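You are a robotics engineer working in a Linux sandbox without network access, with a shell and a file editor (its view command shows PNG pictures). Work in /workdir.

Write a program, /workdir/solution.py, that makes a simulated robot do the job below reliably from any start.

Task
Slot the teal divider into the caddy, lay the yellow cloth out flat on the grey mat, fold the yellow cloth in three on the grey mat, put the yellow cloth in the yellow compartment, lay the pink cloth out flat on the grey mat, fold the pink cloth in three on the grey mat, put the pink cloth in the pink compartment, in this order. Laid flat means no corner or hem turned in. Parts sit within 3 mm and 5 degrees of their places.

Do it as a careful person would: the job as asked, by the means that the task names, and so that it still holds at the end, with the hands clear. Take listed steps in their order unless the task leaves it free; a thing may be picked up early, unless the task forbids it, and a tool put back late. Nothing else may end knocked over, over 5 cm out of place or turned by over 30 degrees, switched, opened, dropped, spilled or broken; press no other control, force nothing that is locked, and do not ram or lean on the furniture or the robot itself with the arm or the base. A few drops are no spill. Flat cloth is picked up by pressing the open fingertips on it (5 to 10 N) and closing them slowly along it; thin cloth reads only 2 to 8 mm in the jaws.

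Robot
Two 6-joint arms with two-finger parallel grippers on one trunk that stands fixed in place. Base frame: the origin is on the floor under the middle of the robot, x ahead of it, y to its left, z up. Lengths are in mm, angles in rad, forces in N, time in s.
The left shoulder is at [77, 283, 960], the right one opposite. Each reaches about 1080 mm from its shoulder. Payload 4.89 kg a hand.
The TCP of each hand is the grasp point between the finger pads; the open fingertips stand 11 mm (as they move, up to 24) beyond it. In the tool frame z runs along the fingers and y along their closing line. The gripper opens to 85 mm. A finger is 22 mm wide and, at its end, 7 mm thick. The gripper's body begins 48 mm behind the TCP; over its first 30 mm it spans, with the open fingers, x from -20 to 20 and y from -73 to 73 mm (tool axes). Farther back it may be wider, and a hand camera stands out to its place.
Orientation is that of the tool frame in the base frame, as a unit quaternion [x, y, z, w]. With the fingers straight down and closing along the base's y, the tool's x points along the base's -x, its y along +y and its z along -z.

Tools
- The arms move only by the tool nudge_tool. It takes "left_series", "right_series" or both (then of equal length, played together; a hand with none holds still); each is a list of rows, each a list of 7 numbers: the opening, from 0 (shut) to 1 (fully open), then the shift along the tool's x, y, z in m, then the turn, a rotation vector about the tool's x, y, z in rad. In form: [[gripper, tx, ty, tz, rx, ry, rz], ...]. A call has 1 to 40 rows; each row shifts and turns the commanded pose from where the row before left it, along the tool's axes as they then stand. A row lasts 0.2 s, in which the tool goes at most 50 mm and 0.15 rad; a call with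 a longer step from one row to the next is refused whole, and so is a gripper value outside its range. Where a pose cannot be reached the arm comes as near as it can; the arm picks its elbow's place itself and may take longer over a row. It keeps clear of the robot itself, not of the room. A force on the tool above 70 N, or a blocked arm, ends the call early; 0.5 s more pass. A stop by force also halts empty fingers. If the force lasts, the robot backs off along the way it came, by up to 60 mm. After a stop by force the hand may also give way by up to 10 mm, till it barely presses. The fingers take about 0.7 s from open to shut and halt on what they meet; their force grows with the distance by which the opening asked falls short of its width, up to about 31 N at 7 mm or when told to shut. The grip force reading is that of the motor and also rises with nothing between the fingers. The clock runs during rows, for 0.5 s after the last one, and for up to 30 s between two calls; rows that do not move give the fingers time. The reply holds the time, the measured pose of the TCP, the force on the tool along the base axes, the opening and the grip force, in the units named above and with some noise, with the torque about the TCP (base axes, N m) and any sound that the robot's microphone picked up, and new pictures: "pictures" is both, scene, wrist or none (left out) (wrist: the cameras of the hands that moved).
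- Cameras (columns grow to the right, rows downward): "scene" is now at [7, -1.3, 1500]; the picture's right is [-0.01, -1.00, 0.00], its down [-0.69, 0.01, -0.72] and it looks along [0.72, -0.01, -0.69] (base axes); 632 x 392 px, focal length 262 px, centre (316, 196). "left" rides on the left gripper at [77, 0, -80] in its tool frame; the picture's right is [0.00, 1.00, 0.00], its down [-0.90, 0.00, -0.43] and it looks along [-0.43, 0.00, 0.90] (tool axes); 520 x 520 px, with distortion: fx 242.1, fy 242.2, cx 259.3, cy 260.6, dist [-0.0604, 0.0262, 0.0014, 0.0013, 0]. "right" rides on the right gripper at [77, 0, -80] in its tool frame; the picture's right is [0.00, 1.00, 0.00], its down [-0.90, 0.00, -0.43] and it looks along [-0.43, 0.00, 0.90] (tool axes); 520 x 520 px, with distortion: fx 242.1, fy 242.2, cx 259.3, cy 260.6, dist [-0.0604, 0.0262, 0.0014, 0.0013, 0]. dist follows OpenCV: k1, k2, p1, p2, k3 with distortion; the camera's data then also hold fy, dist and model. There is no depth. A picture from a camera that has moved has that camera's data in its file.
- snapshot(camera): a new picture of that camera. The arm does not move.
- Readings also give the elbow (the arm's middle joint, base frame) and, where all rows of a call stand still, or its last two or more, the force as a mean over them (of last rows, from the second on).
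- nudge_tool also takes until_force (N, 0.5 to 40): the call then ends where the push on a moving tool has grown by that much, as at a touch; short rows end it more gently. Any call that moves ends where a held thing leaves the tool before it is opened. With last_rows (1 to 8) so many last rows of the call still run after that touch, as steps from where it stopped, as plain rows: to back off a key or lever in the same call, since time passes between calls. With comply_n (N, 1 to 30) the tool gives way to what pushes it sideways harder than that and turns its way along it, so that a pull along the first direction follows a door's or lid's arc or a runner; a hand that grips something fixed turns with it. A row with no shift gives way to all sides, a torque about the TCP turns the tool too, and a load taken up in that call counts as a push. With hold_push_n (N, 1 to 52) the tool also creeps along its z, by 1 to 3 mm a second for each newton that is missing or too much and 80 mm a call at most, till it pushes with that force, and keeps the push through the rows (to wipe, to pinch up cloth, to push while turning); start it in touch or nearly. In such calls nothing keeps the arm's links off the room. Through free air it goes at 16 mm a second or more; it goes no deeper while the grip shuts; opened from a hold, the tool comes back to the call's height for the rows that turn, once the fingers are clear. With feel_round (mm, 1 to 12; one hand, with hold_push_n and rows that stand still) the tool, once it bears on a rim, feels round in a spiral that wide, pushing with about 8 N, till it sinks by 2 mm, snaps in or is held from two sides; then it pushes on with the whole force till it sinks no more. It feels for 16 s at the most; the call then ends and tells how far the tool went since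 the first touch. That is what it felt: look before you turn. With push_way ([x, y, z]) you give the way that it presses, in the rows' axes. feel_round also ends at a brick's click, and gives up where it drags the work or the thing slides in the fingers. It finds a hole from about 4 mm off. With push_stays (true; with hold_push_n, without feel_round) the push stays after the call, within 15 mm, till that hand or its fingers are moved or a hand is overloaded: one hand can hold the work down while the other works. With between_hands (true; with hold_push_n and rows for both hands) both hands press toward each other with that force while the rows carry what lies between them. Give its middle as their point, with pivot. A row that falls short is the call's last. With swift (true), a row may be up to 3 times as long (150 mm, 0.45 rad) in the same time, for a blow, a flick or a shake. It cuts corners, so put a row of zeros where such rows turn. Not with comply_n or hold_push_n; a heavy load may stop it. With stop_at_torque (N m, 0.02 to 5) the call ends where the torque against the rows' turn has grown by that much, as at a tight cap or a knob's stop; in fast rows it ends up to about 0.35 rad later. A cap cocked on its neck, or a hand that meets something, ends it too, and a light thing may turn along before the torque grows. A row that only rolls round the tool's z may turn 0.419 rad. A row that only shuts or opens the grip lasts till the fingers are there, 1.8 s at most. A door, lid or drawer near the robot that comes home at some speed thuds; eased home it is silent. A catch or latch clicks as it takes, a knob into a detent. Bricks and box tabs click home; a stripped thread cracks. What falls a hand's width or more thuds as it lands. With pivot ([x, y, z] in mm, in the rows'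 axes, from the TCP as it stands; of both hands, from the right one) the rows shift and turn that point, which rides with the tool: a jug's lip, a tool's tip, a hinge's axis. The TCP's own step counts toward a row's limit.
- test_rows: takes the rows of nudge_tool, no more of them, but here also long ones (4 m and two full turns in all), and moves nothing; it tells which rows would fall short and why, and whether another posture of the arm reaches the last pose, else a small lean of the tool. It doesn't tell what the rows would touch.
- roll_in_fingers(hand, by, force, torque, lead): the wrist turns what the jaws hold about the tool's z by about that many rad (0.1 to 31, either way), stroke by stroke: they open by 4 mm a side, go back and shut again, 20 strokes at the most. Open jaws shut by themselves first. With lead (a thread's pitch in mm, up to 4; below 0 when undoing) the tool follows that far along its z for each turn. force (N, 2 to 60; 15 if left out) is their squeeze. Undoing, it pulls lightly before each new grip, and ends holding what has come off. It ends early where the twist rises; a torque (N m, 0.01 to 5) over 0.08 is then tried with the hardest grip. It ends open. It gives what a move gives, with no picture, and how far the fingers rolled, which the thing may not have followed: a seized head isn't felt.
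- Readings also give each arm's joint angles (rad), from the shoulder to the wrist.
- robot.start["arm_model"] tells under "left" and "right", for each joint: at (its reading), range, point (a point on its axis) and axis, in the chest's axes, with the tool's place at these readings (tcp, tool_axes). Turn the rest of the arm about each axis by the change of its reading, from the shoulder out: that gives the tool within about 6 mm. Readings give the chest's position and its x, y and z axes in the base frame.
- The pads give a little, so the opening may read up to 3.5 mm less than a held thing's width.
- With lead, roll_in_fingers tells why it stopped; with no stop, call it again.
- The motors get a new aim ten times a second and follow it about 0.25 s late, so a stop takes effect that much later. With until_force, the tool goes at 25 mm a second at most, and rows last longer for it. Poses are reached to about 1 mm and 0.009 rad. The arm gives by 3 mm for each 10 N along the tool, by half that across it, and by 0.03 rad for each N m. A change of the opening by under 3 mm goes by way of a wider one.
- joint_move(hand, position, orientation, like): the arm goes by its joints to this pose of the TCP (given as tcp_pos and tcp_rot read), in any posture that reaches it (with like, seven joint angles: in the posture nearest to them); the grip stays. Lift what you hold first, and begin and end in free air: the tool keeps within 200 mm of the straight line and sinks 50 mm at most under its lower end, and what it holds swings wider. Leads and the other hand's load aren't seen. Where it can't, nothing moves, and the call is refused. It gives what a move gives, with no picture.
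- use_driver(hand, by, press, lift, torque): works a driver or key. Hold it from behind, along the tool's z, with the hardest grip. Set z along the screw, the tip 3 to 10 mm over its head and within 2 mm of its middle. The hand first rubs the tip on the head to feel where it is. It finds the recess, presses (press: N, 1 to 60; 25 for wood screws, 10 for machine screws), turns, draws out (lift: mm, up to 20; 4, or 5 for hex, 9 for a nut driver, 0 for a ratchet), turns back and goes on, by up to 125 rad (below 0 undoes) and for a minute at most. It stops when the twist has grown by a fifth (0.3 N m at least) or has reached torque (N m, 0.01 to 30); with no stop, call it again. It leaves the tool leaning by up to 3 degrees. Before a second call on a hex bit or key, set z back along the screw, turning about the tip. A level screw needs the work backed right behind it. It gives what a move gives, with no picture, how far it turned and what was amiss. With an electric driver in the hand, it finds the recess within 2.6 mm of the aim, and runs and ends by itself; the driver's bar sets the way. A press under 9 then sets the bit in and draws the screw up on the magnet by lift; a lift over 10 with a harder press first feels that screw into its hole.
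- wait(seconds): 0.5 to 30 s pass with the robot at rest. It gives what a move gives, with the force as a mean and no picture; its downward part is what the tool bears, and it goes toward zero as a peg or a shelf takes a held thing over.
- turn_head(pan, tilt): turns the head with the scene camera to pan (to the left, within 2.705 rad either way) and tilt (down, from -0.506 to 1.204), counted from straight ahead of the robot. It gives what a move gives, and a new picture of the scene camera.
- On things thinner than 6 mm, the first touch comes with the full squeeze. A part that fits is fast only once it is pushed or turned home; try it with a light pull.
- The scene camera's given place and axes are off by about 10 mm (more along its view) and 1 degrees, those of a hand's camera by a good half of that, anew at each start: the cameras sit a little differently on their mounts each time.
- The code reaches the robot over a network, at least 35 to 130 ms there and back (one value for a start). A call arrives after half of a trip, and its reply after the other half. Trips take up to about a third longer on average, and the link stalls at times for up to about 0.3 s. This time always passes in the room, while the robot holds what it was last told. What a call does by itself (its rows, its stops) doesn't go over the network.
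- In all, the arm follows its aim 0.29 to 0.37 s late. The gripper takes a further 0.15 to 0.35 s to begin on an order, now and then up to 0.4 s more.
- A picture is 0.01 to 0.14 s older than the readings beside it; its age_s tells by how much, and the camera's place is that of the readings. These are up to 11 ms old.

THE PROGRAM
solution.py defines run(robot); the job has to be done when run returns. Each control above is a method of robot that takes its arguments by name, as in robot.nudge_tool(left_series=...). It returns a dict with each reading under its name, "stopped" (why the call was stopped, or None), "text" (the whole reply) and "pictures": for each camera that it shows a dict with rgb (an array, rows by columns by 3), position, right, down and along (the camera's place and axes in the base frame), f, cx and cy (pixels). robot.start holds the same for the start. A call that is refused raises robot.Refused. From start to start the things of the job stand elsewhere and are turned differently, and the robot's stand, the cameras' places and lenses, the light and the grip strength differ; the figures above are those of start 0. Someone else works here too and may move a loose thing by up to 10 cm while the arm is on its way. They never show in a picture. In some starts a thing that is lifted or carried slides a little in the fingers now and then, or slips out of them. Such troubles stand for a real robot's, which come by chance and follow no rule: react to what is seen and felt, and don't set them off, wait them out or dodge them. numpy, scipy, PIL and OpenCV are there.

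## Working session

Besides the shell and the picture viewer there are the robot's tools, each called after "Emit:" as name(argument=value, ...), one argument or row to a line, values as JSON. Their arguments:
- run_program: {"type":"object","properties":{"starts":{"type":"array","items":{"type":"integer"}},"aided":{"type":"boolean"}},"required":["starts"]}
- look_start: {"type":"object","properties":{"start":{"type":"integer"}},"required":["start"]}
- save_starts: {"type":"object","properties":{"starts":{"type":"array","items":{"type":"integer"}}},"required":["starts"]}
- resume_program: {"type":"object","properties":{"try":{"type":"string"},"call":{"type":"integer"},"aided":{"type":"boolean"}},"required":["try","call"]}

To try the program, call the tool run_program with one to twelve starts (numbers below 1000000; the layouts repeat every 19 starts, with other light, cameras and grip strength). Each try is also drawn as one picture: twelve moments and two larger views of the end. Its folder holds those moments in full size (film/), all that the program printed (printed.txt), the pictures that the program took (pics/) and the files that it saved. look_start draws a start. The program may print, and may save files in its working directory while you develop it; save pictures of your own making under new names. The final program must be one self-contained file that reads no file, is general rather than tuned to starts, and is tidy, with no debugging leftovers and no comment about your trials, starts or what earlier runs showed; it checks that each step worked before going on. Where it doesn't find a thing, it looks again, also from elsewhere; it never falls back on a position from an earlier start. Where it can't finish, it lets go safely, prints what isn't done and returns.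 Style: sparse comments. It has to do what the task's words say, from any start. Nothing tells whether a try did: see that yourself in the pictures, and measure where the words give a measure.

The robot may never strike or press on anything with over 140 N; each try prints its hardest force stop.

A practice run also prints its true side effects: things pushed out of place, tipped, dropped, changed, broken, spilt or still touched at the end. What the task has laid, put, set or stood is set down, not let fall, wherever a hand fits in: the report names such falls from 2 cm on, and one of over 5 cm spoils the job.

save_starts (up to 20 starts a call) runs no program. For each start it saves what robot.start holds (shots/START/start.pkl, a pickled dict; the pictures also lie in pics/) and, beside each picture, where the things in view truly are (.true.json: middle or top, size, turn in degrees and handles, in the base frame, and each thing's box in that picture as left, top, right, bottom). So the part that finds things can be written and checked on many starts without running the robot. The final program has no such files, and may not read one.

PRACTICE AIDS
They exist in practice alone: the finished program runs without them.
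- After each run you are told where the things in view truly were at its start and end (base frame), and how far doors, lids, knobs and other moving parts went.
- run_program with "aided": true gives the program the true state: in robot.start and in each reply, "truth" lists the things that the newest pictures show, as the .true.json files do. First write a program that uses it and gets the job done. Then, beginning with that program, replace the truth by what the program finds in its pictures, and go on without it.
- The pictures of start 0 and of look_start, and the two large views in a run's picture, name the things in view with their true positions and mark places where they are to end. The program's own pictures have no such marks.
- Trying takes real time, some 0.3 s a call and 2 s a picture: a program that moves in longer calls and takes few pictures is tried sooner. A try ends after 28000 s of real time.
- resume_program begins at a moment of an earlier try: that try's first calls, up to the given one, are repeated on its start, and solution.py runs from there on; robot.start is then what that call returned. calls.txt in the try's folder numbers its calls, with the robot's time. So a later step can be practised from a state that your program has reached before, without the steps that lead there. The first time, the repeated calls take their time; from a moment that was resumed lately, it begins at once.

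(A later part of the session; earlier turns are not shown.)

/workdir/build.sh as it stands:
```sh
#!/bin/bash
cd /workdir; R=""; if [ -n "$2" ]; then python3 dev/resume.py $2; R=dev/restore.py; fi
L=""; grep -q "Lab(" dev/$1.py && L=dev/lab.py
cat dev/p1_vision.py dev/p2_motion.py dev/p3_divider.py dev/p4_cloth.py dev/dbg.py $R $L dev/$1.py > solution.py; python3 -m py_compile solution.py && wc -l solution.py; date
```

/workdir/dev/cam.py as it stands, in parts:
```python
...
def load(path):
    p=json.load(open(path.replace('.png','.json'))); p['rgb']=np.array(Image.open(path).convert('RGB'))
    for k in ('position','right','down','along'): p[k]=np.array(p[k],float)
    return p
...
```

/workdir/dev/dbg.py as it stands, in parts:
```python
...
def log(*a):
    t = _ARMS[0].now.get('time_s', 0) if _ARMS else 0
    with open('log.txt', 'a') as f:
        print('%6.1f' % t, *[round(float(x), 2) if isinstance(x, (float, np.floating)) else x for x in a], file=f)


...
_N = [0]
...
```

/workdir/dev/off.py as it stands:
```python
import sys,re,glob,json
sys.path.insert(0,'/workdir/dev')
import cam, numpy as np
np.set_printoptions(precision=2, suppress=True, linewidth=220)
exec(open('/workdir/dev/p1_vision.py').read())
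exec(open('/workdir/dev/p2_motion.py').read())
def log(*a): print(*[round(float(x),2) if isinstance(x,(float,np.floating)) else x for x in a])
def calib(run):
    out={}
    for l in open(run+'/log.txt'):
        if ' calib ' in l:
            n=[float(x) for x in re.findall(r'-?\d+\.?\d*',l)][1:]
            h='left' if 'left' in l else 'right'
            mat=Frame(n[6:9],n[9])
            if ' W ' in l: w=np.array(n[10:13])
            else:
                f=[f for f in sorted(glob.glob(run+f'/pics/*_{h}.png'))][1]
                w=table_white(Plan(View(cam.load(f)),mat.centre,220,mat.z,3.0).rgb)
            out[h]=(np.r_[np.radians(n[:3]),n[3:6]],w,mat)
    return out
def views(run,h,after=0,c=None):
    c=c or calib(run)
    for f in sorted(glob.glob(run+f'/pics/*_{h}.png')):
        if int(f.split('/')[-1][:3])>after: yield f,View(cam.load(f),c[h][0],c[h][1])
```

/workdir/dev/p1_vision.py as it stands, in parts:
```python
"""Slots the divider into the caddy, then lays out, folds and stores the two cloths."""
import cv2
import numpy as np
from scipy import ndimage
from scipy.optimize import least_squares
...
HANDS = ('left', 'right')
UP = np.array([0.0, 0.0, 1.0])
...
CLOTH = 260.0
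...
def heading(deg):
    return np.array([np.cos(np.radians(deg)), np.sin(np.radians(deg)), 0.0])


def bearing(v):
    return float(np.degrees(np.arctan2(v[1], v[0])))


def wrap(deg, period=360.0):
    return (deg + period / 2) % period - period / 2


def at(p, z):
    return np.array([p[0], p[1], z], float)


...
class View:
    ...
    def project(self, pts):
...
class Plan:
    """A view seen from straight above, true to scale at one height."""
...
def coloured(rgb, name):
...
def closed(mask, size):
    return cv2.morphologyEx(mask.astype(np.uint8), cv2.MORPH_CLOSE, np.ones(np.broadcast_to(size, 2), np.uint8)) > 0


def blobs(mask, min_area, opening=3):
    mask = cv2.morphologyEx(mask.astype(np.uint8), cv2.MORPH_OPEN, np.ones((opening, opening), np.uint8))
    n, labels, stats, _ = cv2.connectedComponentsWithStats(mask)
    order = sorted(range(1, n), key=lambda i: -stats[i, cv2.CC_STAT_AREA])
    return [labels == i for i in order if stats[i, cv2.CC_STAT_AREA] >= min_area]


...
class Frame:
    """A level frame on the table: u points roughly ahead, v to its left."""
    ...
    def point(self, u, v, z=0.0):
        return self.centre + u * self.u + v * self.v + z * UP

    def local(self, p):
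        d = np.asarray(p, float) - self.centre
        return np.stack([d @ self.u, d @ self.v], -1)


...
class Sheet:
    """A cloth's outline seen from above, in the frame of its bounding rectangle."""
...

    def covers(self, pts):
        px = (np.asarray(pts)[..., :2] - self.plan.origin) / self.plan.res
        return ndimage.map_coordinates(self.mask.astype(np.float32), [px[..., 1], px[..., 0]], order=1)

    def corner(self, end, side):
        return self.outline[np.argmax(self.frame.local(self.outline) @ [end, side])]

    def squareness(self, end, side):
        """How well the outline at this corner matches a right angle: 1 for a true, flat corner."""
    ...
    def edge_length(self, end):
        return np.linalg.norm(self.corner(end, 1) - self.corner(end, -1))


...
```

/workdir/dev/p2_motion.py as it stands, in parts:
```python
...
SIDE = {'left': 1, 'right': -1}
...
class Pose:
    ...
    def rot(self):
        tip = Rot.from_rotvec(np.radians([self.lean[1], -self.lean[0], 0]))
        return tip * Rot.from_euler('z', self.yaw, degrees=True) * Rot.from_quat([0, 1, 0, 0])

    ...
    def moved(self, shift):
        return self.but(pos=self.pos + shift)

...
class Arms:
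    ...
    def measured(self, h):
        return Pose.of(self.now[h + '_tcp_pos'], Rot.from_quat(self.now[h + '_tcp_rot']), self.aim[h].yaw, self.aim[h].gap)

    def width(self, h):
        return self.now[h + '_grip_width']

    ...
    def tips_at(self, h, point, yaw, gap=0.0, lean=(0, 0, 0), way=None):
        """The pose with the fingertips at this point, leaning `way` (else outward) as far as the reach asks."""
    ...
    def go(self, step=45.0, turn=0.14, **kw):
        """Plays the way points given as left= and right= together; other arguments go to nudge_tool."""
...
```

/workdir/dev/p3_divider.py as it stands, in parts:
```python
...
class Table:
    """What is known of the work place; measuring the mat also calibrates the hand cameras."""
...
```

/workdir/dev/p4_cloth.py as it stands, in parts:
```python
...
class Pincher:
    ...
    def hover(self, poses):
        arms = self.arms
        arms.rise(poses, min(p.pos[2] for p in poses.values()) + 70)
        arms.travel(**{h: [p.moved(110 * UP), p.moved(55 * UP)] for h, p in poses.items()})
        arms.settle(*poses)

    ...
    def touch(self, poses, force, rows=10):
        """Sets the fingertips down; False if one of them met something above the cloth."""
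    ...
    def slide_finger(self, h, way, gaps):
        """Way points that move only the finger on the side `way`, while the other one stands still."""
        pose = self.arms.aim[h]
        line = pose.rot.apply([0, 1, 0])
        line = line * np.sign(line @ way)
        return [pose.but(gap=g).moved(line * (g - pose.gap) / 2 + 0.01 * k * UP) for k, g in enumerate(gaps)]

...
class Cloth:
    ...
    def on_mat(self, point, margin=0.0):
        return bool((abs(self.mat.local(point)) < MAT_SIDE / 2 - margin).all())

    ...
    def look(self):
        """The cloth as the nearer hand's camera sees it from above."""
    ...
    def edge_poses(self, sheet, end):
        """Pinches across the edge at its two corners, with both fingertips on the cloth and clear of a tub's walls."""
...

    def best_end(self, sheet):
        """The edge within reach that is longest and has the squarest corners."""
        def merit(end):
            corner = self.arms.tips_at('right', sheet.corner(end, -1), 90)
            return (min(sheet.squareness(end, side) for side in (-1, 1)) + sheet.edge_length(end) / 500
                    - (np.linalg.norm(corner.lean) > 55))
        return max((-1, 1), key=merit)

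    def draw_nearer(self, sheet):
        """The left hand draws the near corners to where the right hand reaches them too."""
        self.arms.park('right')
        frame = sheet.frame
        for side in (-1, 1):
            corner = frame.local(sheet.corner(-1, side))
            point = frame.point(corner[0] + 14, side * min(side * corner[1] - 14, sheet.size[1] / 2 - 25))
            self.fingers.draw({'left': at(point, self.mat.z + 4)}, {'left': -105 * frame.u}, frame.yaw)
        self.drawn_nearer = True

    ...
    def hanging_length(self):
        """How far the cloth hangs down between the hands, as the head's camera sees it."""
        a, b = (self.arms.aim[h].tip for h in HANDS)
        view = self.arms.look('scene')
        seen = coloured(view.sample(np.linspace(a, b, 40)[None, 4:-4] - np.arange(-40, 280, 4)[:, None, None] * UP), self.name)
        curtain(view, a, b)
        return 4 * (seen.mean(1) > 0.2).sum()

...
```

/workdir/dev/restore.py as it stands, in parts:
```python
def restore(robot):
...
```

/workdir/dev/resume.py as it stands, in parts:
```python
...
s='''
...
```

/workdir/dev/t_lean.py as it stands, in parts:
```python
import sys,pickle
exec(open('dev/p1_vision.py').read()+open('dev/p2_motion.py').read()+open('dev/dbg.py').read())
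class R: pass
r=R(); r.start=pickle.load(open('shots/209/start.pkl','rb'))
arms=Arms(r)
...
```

```bash
cd /workdir; cat dev/resume.py; echo ------; cat dev/restore.py; echo ------; cat dev/lab.py | head -70; echo -----; sed -n 95,125p runs/031_start97/calls.txt; sed -n 36,50p runs/031_start97/log.txt | cut -c1-200
```

```text
import sys,re
sys.argv=sys.argv
exec(open('/workdir/dev/off.py').read())
run='runs/'+sys.argv[1]; c=calib(run)
s='''

def restore(robot):
    arms = Arms(robot); _ARMS.append(arms)
    table = Table.__new__(Table); table.arms = arms; table.mats = {}
'''
for h in HANDS:
    m,w,mat=c[h]
    s+=f"    arms.mount['{h}'] = np.array({[round(float(x),5) for x in m]}); arms.white['{h}'] = np.array({[round(float(x),1) for x in w]}); table.mats['{h}'] = Frame({[round(float(x),2) for x in mat.centre]}, {mat.yaw})\n"
    s+=f"    log('calib', '{h}', np.degrees(arms.mount['{h}'][:3]), arms.mount['{h}'][3:], table.mats['{h}'].centre, table.mats['{h}'].yaw, 'W', arms.white['{h}'])\n"
s+='''    table.mat = table.mats['right']; table.caddy = Frame(table.mat.point(5, -325, 3), 0); table.yellow_side = 1
    return arms, table
'''
open('dev/restore.py','w').write(s)
------


def restore(robot):
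    arms = Arms(robot); _ARMS.append(arms)
    table = Table.__new__(Table); table.arms = arms; table.mats = {}
    arms.mount['left'] = np.array([-0.01798, 0.01484, 0.00454, 0.12, -1.67, -2.93]); arms.white['left'] = np.array([184.0, 169.1, 155.0]); table.mats['left'] = Frame([660.63, -75.35, 740.58], -0.1)
    log('calib', 'left', np.degrees(arms.mount['left'][:3]), arms.mount['left'][3:], table.mats['left'].centre, table.mats['left'].yaw, 'W', arms.white['left'])
    arms.mount['right'] = np.array([-0.0075, -0.00401, -0.0082, -5.99, 3.05, -12.22]); arms.white['right'] = np.array([173.3, 178.1, 172.8]); table.mats['right'] = Frame([658.98, -76.13, 741.64], -0.22)
    log('calib', 'right', np.degrees(arms.mount['right'][:3]), arms.mount['right'][3:], table.mats['right'].centre, table.mats['right'].yaw, 'W', arms.white['right'])
    table.mat = table.mats['right']; table.caddy = Frame(table.mat.point(5, -325, 3), 0); table.yellow_side = 1
    return arms, table
------

class Lab:
    def __init__(self, robot):
        self.robot = robot
        self.arms = Arms(robot); _ARMS.append(self.arms)
        self.mat = Frame(thing(robot.start, 'grey mat')['top'], 0)

    def corners(self, name, reply):
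        t = thing(reply, name + ' cloth')
        c = np.array(t['corners']); d = c - c.mean(0)
        k = {(e, s): c[np.argmax(d[:, 0] / np.ptp(d[:, 0]) * e + d[:, 1] / np.ptp(d[:, 1]) * s)] for e in (-1, 1) for s in (-1, 1)}
        n = np.linalg.norm
        log('TRUTH', self.mat.local(c).astype(int).tolist(), 'z', [int(p[2] - 743) for p in c], 'top', t['top_z'] - 743,
            'sides', n(c - np.roll(c, 1, 0), axis=1).round())
        return k

    def shots(self):
        for h in HANDS: self.arms.look(h)

    def survey(self, name, centre=None):
        arms, mat = self.arms, self.mat
        centre = mat.centre if centre is None else centre
        arms.rise(HANDS, mat.z + 110)
        arms.travel(left=Pose(mat.point(0, 330, 260)))if centre is not mat.centre else None
        arms.travel(left=Pose(mat.point(0, 330, 260)), right=camera_on(centre, 35, 330, 32))
        self.reply = self.robot.snapshot(camera='right')
        return self.corners(name, self.reply)

    def pose(self, h, point, gap=0, lean=np.zeros(3)):
        way = heading(self.yaw[h]); way = way * np.sign(way @ self.arms.outward(h, point))
        return self.arms.tips_at(h, point, self.yaw[h], gap, lean, way=way if self.keep_level else None)

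    def grab(self, pts, gap, force=9, roll=0):
        arms = self.arms
        self.keep_level = True
        out = self.out
        poses = {h: self.pose(h, pts[h], gap, -roll * out[h]) for h in HANDS}
        arms.travel(**{h: [p.moved(100 * UP), p.moved(40 * UP)] for h, p in poses.items()})
        arms.go(**{h: p.moved(4 * UP) for h, p in poses.items()}, step=12)
        todo = list(HANDS)
        for attempt in range(3):
            arms.go(**{h: [arms.aim[h]] * 10 for h in todo}, hold_push_n=force)
            z = [(arms.measured(h).tip[2] - self.mat.z).round(1) for h in todo]
            gaps = [*np.arange(gap - 4, 0, -4), 0, 0, 0]
            arms.go(**{h: [arms.aim[h].but(gap=g).moved(-out[h] * (gap - g) / 2 + 0.01 * i * UP) for i, g in enumerate(gaps)] for h in todo}, hold_push_n=force)
            arms.go(**{h: arms.aim[h].moved(10 * UP) for h in todo}, step=10)
            log('pinched', [(h, float(k), arms.width(h)) for h, k in zip(todo, z)])
            todo = [h for h in todo if arms.width(h) < 1]
            if not todo: break
            arms.go(**{h: [poses[h].moved(12 * UP - 6 * out[h])] * 3 + [poses[h].moved(3 * UP - 6 * out[h])] for h in todo})
        else:
            raise Failed('pinch')
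        self.span = np.linalg.norm(arms.aim['left'].tip - arms.aim['right'].tip)
        self.edge = Frame(at((arms.aim['left'].tip + arms.aim['right'].tip) / 2, self.mat.z), bearing(arms.aim['left'].tip - arms.aim['right'].tip) - 90)

    def take(self, a, b, end, mode, gap, flap, aside, z, **kw):
        self.mode, self.end, self.gap, self.flap, self.aside = mode, end, gap, flap, aside
        edge = Frame(at((a + b) / 2, self.mat.z), bearing(a - b) - 90)
        turn = {'across': 90, 'along': 0, 'diag': 45}[mode]
        self.turn = {h: -SIDE[h] * (turn if mode != 'diag' else 45 * end) for h in HANDS}
        self.yaw = {h: edge.yaw + self.turn[h] for h in HANDS}
        self.o = {h: np.array([end * np.sin(np.radians(turn)), SIDE[h] * np.cos(np.radians(turn))]) for h in HANDS}
        self.out = out = {h: self.o[h][0] * edge.u + self.o[h][1] * edge.v for h in HANDS}
        side = {h: {'across': SIDE[h] * edge.v, 'along': end * edge.u, 'diag': 0 * UP}[mode] for h in HANDS}
        self.grab({h: at(c - out[h] * (flap + gap / 2) - side[h] * aside, z) for h, c in zip(HANDS, (a, b))}, gap, **kw)
        self.inset = {'across': flap + gap / 2, 'along': aside, 'diag': (flap + gap / 2) * 0.7}[mode]

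    def both(self, frame, path, **kw):
        self.yaw = {h: frame.yaw + self.turn[h] for h in HANDS}
        self.keep_level = False
-----
95 181.1 s snapshot
96 184.9 s nudge_tool
97 186.1 s nudge_tool
98 186.2 s snapshot
99 189.1 s nudge_tool
100 192.6 s nudge_tool
101 195.4 s nudge_tool
102 196.4 s nudge_tool
103 201.0 s nudge_tool
104 202.6 s nudge_tool
105 205.2 s nudge_tool
106 206.2 s nudge_tool
107 208.9 s nudge_tool
108 209.9 s nudge_tool
109 213.1 s nudge_tool
110 213.2 s snapshot
111 216.0 s nudge_tool
112 216.1 s snapshot
113 219.9 s nudge_tool
114 221.1 s nudge_tool
115 221.2 s snapshot
116 224.2 s nudge_tool
117 227.0 s nudge_tool
118 230.2 s nudge_tool
119 233.2 s nudge_tool
120 236.4 s nudge_tool
121 239.1 s nudge_tool
122 240.1 s nudge_tool
123 244.9 s nudge_tool
124 248.7 s nudge_tool
125 248.8 s snapshot
 195.4   shut [('left', 1.9), ('right', 1.4)]
 196.4   pinched [('left', 1.9), ('right', 1.4)]
 201.0   folded [array([0., 0., 0.]), array([-20.  ,   0.08,   0.  ])]
 213.1   fit_caddy [ 768.6  -449.53   -0.18  149.43    8.43] 0.15 [60, 20, 20, 59, 20, 20]
 213.1   caddy [3.04 1.11] [3.35 0.95]
 216.0 SHEET 4 [64. -2.] -1 size [ 96. 272.] side 153 ang [119, 94, 111, 109] sides [ 72. 268.  82. 263.] top [(20.0, [5, 6, 4, 9])]
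 221.1   unmoved 0.02
 227.0   touch [1.51 1.19] [(array([-1.8,  1.2,  7.9]), [0.03, 0.26, -0.01]), (array([-1.3, -0.2,  7.9]), [-0.05, 0.29, -0.01])]
 230.2   shut [('left', 2.9), ('right', 9.4)]
 233.2 NOTE squeezed [9.4]
 236.4 NOTE squeezed [9.4]
 239.1 NOTE squeezed [9.4]
 240.1   pinched [('left', 2.5), ('right', 8.6)]
 244.9 NOTE waited [2.5, 8.6]
 248.7   hanging 212 49.12
```

```bash
cd /workdir; for d in runs/031_start*; do echo $d $(stat -c %y $d/log.txt | cut -c12-19) $(stat -c %y $d/top01* | cut -c12-19) $(stat -c %y $d/film.png | cut -c12-19) $(stat -c %y $d/pics/002_scene.png | cut -c12-19); done; grep -h "shut" runs/031_start*/log.txt | sed 's/[^0-9. ]//g' | awk '{for(i=2;i<=NF;i++) print int($i)}' | sort -n | uniq -c
```

```text
runs/031_start100 02:34:25 01:58:20 00:00:00 00:00:00
runs/031_start102 02:20:42 01:58:28 00:00:00 00:00:00
runs/031_start104 02:23:38 01:58:32 00:00:00 00:00:00
runs/031_start105 02:12:48 02:00:00 00:00:00 00:00:00
runs/031_start107 02:35:58 02:00:06 00:00:00 00:00:00
runs/031_start109 02:16:55 01:59:04 00:00:00 00:00:00
runs/031_start110 02:21:19 01:58:30 00:00:00 00:00:00
runs/031_start112 02:21:22 02:00:00 00:00:00 00:00:00
runs/031_start113 02:19:24 01:59:09 00:00:00 00:00:00
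runs/031_start95 02:35:41 01:59:15 00:00:00 00:00:00
runs/031_start97 03:36:06 02:00:07 00:00:00 00:00:00
runs/031_start98 02:20:55 01:58:03 00:00:00 00:00:00
     23 0
     67 1
    111 2
     12 3
     11 4
      4 5
      7 6
      8 7
      3 8
      5 9
      5 10
```

```bash
cd /workdir; python3 - <<'EOF'
import glob,cv2,numpy as np
T=[]
for d in sorted(glob.glob('runs/031_start*'),key=lambda s:int(s.split('start')[1])):
    f=sorted(glob.glob(d+'/top*caddy.png'))
    if not f or d.endswith('97'): continue
    im=cv2.imread(f[-1])[90:430,20:360]
    cv2.putText(im,d.split('start')[1],(2,14),0,0.5,(0,0,255),1); T.append(im)
cv2.imwrite('v/a.png',np.vstack([np.hstack(T[:5]),np.hstack(T[5:10])]))
EOF
```

```text
(no output)
```

View /workdir/v/a.png

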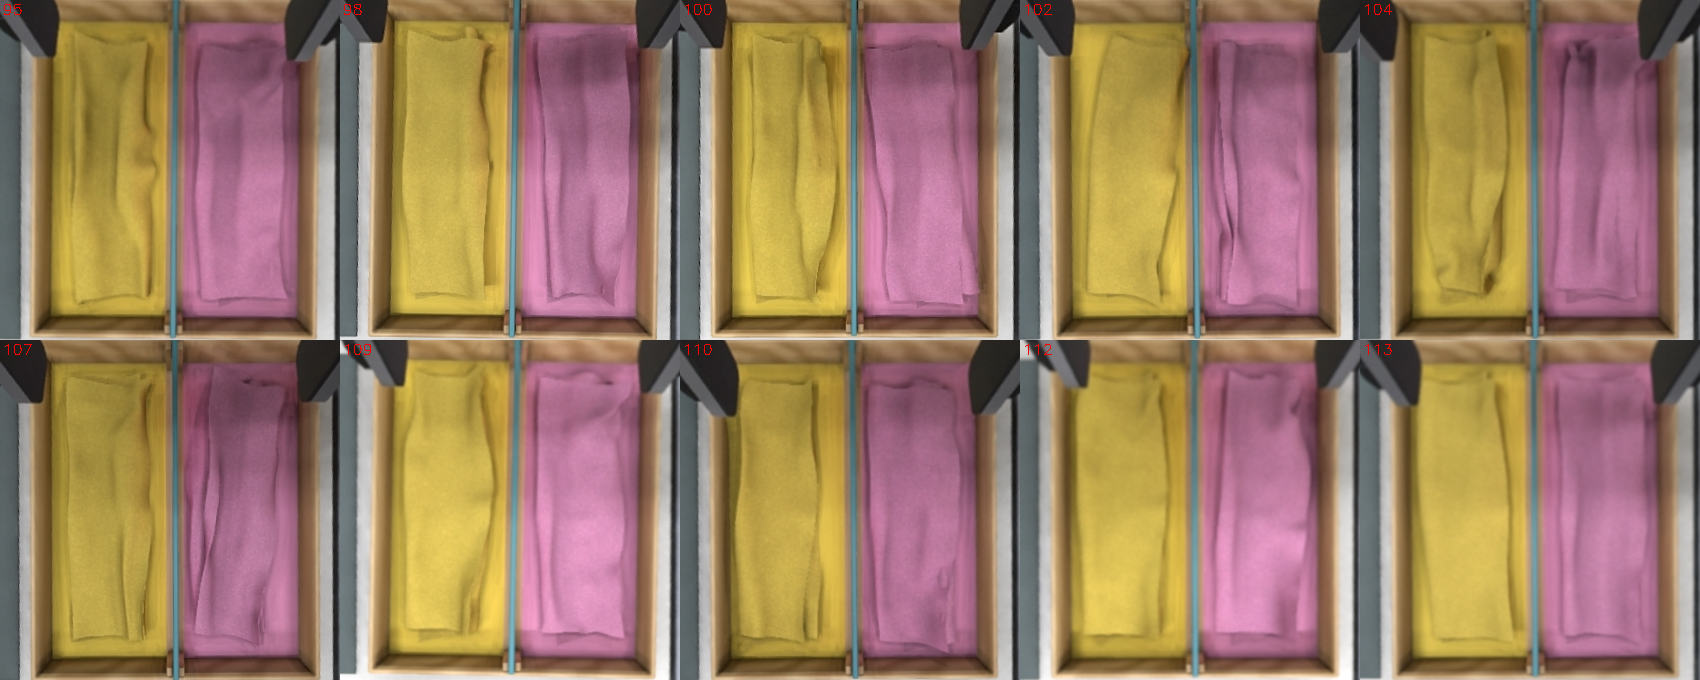

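```bash
cd /workdir; cp dev/p4_cloth.py dev/p4_031.py; cat > dev/e22.py <<'EOF'

def jaws(arms, tag):
    ims = []
    for h in HANDS:
        v = arms.look(h)
        x, y = v.project(arms.measured(h).tip).astype(int)
        ims.append(cv2.resize(np.clip(v.rgb[y - 60:y + 40, x - 60:x + 60] * 215, 0, 255).astype(np.uint8), None, fx=2.5, fy=2.5, interpolation=cv2.INTER_CUBIC))
    _N[0] += 1
    cv2.imwrite('jaw%02d_%s.png' % (_N[0], tag), np.vstack(ims)[..., ::-1])
    log('JAW', _N[0], tag, [(arms.width(h), arms.now[h + '_grip_force']) for h in HANDS])


def run(robot):
    arms, table = restore(robot)
    c = Cloth(table, 'yellow'); c.place = table.mat.point(64, 0)
    sheet = c.look(); f = c.fingers
    frame, poses = sheet.frame, {}
    outline = frame.local(sheet.outline)
    gap, clear, tilt = 40, 3, 7
    for h in HANDS:
        v = SIDE[h] * 110
        u = outline[abs(outline[:, 1] - v) < 11, 0].min()
        poses[h] = arms.tips_at(h, at(frame.point(u - clear + gap / 2, v), c.mat.z + 3), frame.yaw - 90, gap, tilt * frame.u)
    f.hover(poses); f.touch(poses, 9); jaws(arms, 'touch')
    for gs in ((36, 32, 28), (24, 20, 16), (12, 8, 4, 0, 0, 0)):
        arms.go(**{h: f.slide_finger(h, -frame.u, gs) for h in HANDS}, hold_push_n=9); jaws(arms, 'g%d' % gs[-1])
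    for z in (10, 16, 30, 60):
        arms.go(**{h: arms.aim[h].moved(z * UP + 0.4 * z * frame.u) for h in HANDS}, step=10); jaws(arms, 'up%d' % z)
    log('hang', c.hanging_length())
EOF
./build.sh e22 031_start97
```

```text
1646 solution.py
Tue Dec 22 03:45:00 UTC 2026
```

Emit:
resume_program(
  try="031_start97",
  call=109,
  aided=true,
)

```text
start 97: the program crashed; ended at 215 s after 4 calls; force stops 0; side effects: none; picture: runs/032_start97/film.png
truly, at the start (base frame, mm): caddy divider middle [1006.0, -160.0, 768.0], turned -91.0 degrees; yellow cloth middle [709.0, 200.0, 756.0]; grey mat top [760.0, -125.0, 742.0], turned -90.0 degrees; yellow compartment top [765.0, -385.0, 745.0], turned -90.0 degrees; pink cloth middle [883.0, 183.0, 757.0]; pink compartment top [765.0, -515.0, 745.0], turned -90.0 degrees; tin middle [715.0, 370.0, 749.0], turned -78.0 degrees; wash tub middle [798.0, 193.0, 757.0], turned -96.0 degrees; pink box right front ear middle [689.0, 468.0, 741.0], turned to -0.0 degrees (shut 90.0, open 0.0); ring cutter middle [815.0, 370.0, 750.0], turned -90.0 degrees; pink box right side middle [791.0, 468.0, 741.0], turned to 0.0 degrees (shut 90.0, open 0.0)
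truly, at the end (base frame, mm): caddy divider middle [769.0, -450.0, 767.0], turned 0.0 degrees; yellow cloth middle [737.0, -8.0, 750.0]; grey mat top [760.0, -125.0, 742.0], turned -90.0 degrees; yellow compartment top [769.0, -384.0, 745.0], turned -90.0 degrees; pink cloth middle [880.0, 183.0, 757.0]; pink compartment top [769.0, -514.0, 745.0], turned -90.0 degrees; cloth caddy middle [769.0, -449.0, 760.0], turned -90.0 degrees; wash tub middle [798.0, 193.0, 757.0], turned -96.0 degrees; divider rest middle [1014.0, -163.0, 749.0], turned -91.0 degrees
truly, parts that move: pink box right front ear turns from 90 (shut) to 0 (open) degrees: -0 at the start, -0 to -0 on the way, -0 at the end; pink box right side turns from 90 (shut) to 0 (open) degrees: 0 at the start, 0 to 0 on the way, 0 at the end; pink box inner wall turns from 90 (shut) to 0 (open) degrees: -0 at the start, -0 to -0 on the way, -0 at the end; pink box wall top turns from 90 (shut) to 0 (open) degrees: -0 at the start, -0 to -0 on the way, -0 at the end; pink box front wall turns from 90 (shut) to 0 (open) degrees: -0 at the start, -0 to -0 on the way, -0 at the end; pink box left front ear turns from 90 (shut) to 0 (open) degrees: -0 at the start, -0 to -0 on the way, -0 at the end; pink box right back ear turns from 90 (shut) to 0 (open) degrees: 0 at the start, 0 to 0 on the way, 0 at the end; pink box right lid wing turns from 90 (shut) to 0 (open) degrees: 0 at the start, 0 to 0 on the way, 0 at the end
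Traceback (most recent call last):
  File "solution.py", line 1639, in run
    u = outline[abs(outline[:, 1] - v) < 11, 0].min()
ValueError: zero-size array to reduction operation minimum which has no identity
```

```bash
cd /workdir; python3 - <<'EOF'
import re
p=open('dev/p1_vision.py').read()
p=p.replace('''import cv2
import numpy as np
''','''import copy

import cv2
import numpy as np
''')
p=p.replace('''    def covers(self, pts):
''','''    def turned(self, yaw):
        """The same outline, with its ends and sides counted along another bearing."""
        sheet = copy.copy(self)
        sheet.frame = Frame(self.frame.centre, yaw)
        sheet.size = np.ptp(sheet.frame.local(self.outline), axis=0)
        return sheet

    def covers(self, pts):
''')
open('dev/p1_vision.py','w').write(p)
EOF
cat > dev/t_edge.py <<'EOF'
# draws the edge that would be chosen on saved top views
import sys,glob,os,pickle
exec(''.join(open('dev/'+f).read() for f in ('p1_vision.py','p2_motion.py','p3_divider.py','p4_cloth.py','dbg.py')))
def log(*a): pass
class R: pass
r=R(); r.start=pickle.load(open('shots/209/start.pkl','rb')); arms=Arms(r)
tab=Table.__new__(Table); tab.arms=arms; tab.mat=Frame((710,-25,742),0)
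T=[]
for f in sorted(sum((glob.glob(g) for g in sys.argv[3:]),[])):
    name=f.split('_')[-1][:-4]
    if name not in('yellow','pink'): continue
    im=cv2.imread(f)
    p=Plan.__new__(Plan); p.origin=tab.mat.centre[:2]-260; p.res=1.; p.z=743
    p.rgb=im[::-1,::-1,::-1].transpose(1,0,2).astype(np.float32)/215
    m=coloured(p.rgb,name); m[:75]=0
    b=blobs(closed(m,3),3600)
    if not b: continue
    s=Sheet(p,b[0])
    if not 120<np.sqrt(s.area)<float(sys.argv[1]) or coloured(p.rgb,'mat').mean()<0.12 or (s.size[0]<110 and s.size[1]>250): continue
    if not coloured(p.rgb,'mat')[cv2.dilate(b[0].astype(np.uint8),np.ones((25,25)))>0].mean()>0.08: continue
    c=Cloth(tab,name); t,end=c.best_edge(s)
    poses,edge=c.edge_poses(t,end)
    px=lambda q:(int(519-(q[1]-p.origin[1])),int(519-(q[0]-p.origin[0])))
    for h,col in zip(HANDS,((0,0,255),(255,0,0))):
        q=poses[h]; y=q.rot.apply([0,15,0]); cv2.line(im,px(q.tip-y),px(q.tip+y),col,5); cv2.circle(im,px(t.corner(end,SIDE[h])),5,col,2)
    im=cv2.resize(im[85:435,85:435],None,fx=.4,fy=.4,interpolation=cv2.INTER_AREA)
    cv2.putText(im,'%s:%s %d'%(f.split('start')[1].split('/')[0],f.split('top')[1][:2],edge.yaw),(2,10),0,0.38,(255,255,255),1); T.append(im)
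n=12; T=T[int(sys.argv[2]):][:84]; T+=[T[0]*0]*(-len(T)%n)
cv2.imwrite('v/a.png',np.vstack([np.hstack(T[i:i+n]) for i in range(0,len(T),n)])); print(len(T))
EOF
python3 - <<'EOF'
p=open('/workdir/dev/p4_cloth.py').read()
a=p.index('    def best_end(self, sheet):'); b=p.index('    def draw_nearer')
p=p[:a]+'''    def best_edge(self, sheet, shun=None):
        """The edge within reach that is most like a hem with its two corners, as (sheet turned to it, end)."""
        turns = range(-90, 90, 15) if self.on_mat(sheet.frame.centre) else [0]
        options = []
        for turned in (sheet.turned(wrap(sheet.frame.yaw + turn, 180)) for turn in turns):
            for end in (-1, 1):
                corners = {h: turned.corner(end, SIDE[h]) for h in HANDS}
                yaw = bearing(corners['left'] - corners['right']) - 90
                lean = max(np.linalg.norm(self.arms.tips_at(h, corners[h], 0).lean) for h in HANDS)
                merit = (np.mean([turned.squareness(end, side) for side in (-1, 1)]) - abs(turned.edge_length(end) - CLOTH) / 200
                         - abs(wrap(yaw - turned.frame.yaw)) / 300 - abs(wrap(yaw)) / 2000 - (lean > 55) - (abs(wrap(yaw)) > 110)
                         - 0.3 * (shun is not None and end * heading(yaw) @ shun > 0.7))
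                options.append((merit, turned, end))
        return max(options, key=lambda o: o[0])[1:]

'''+p[b:]
open('/workdir/dev/p4_cloth.py','w').write(p)
EOF
time python3 dev/t_edge.py 246 0 'runs/031_start*/top*.png'
```

```text
84
real	1m28.323s
user	1m27.661s
sys	0m1.867s
```

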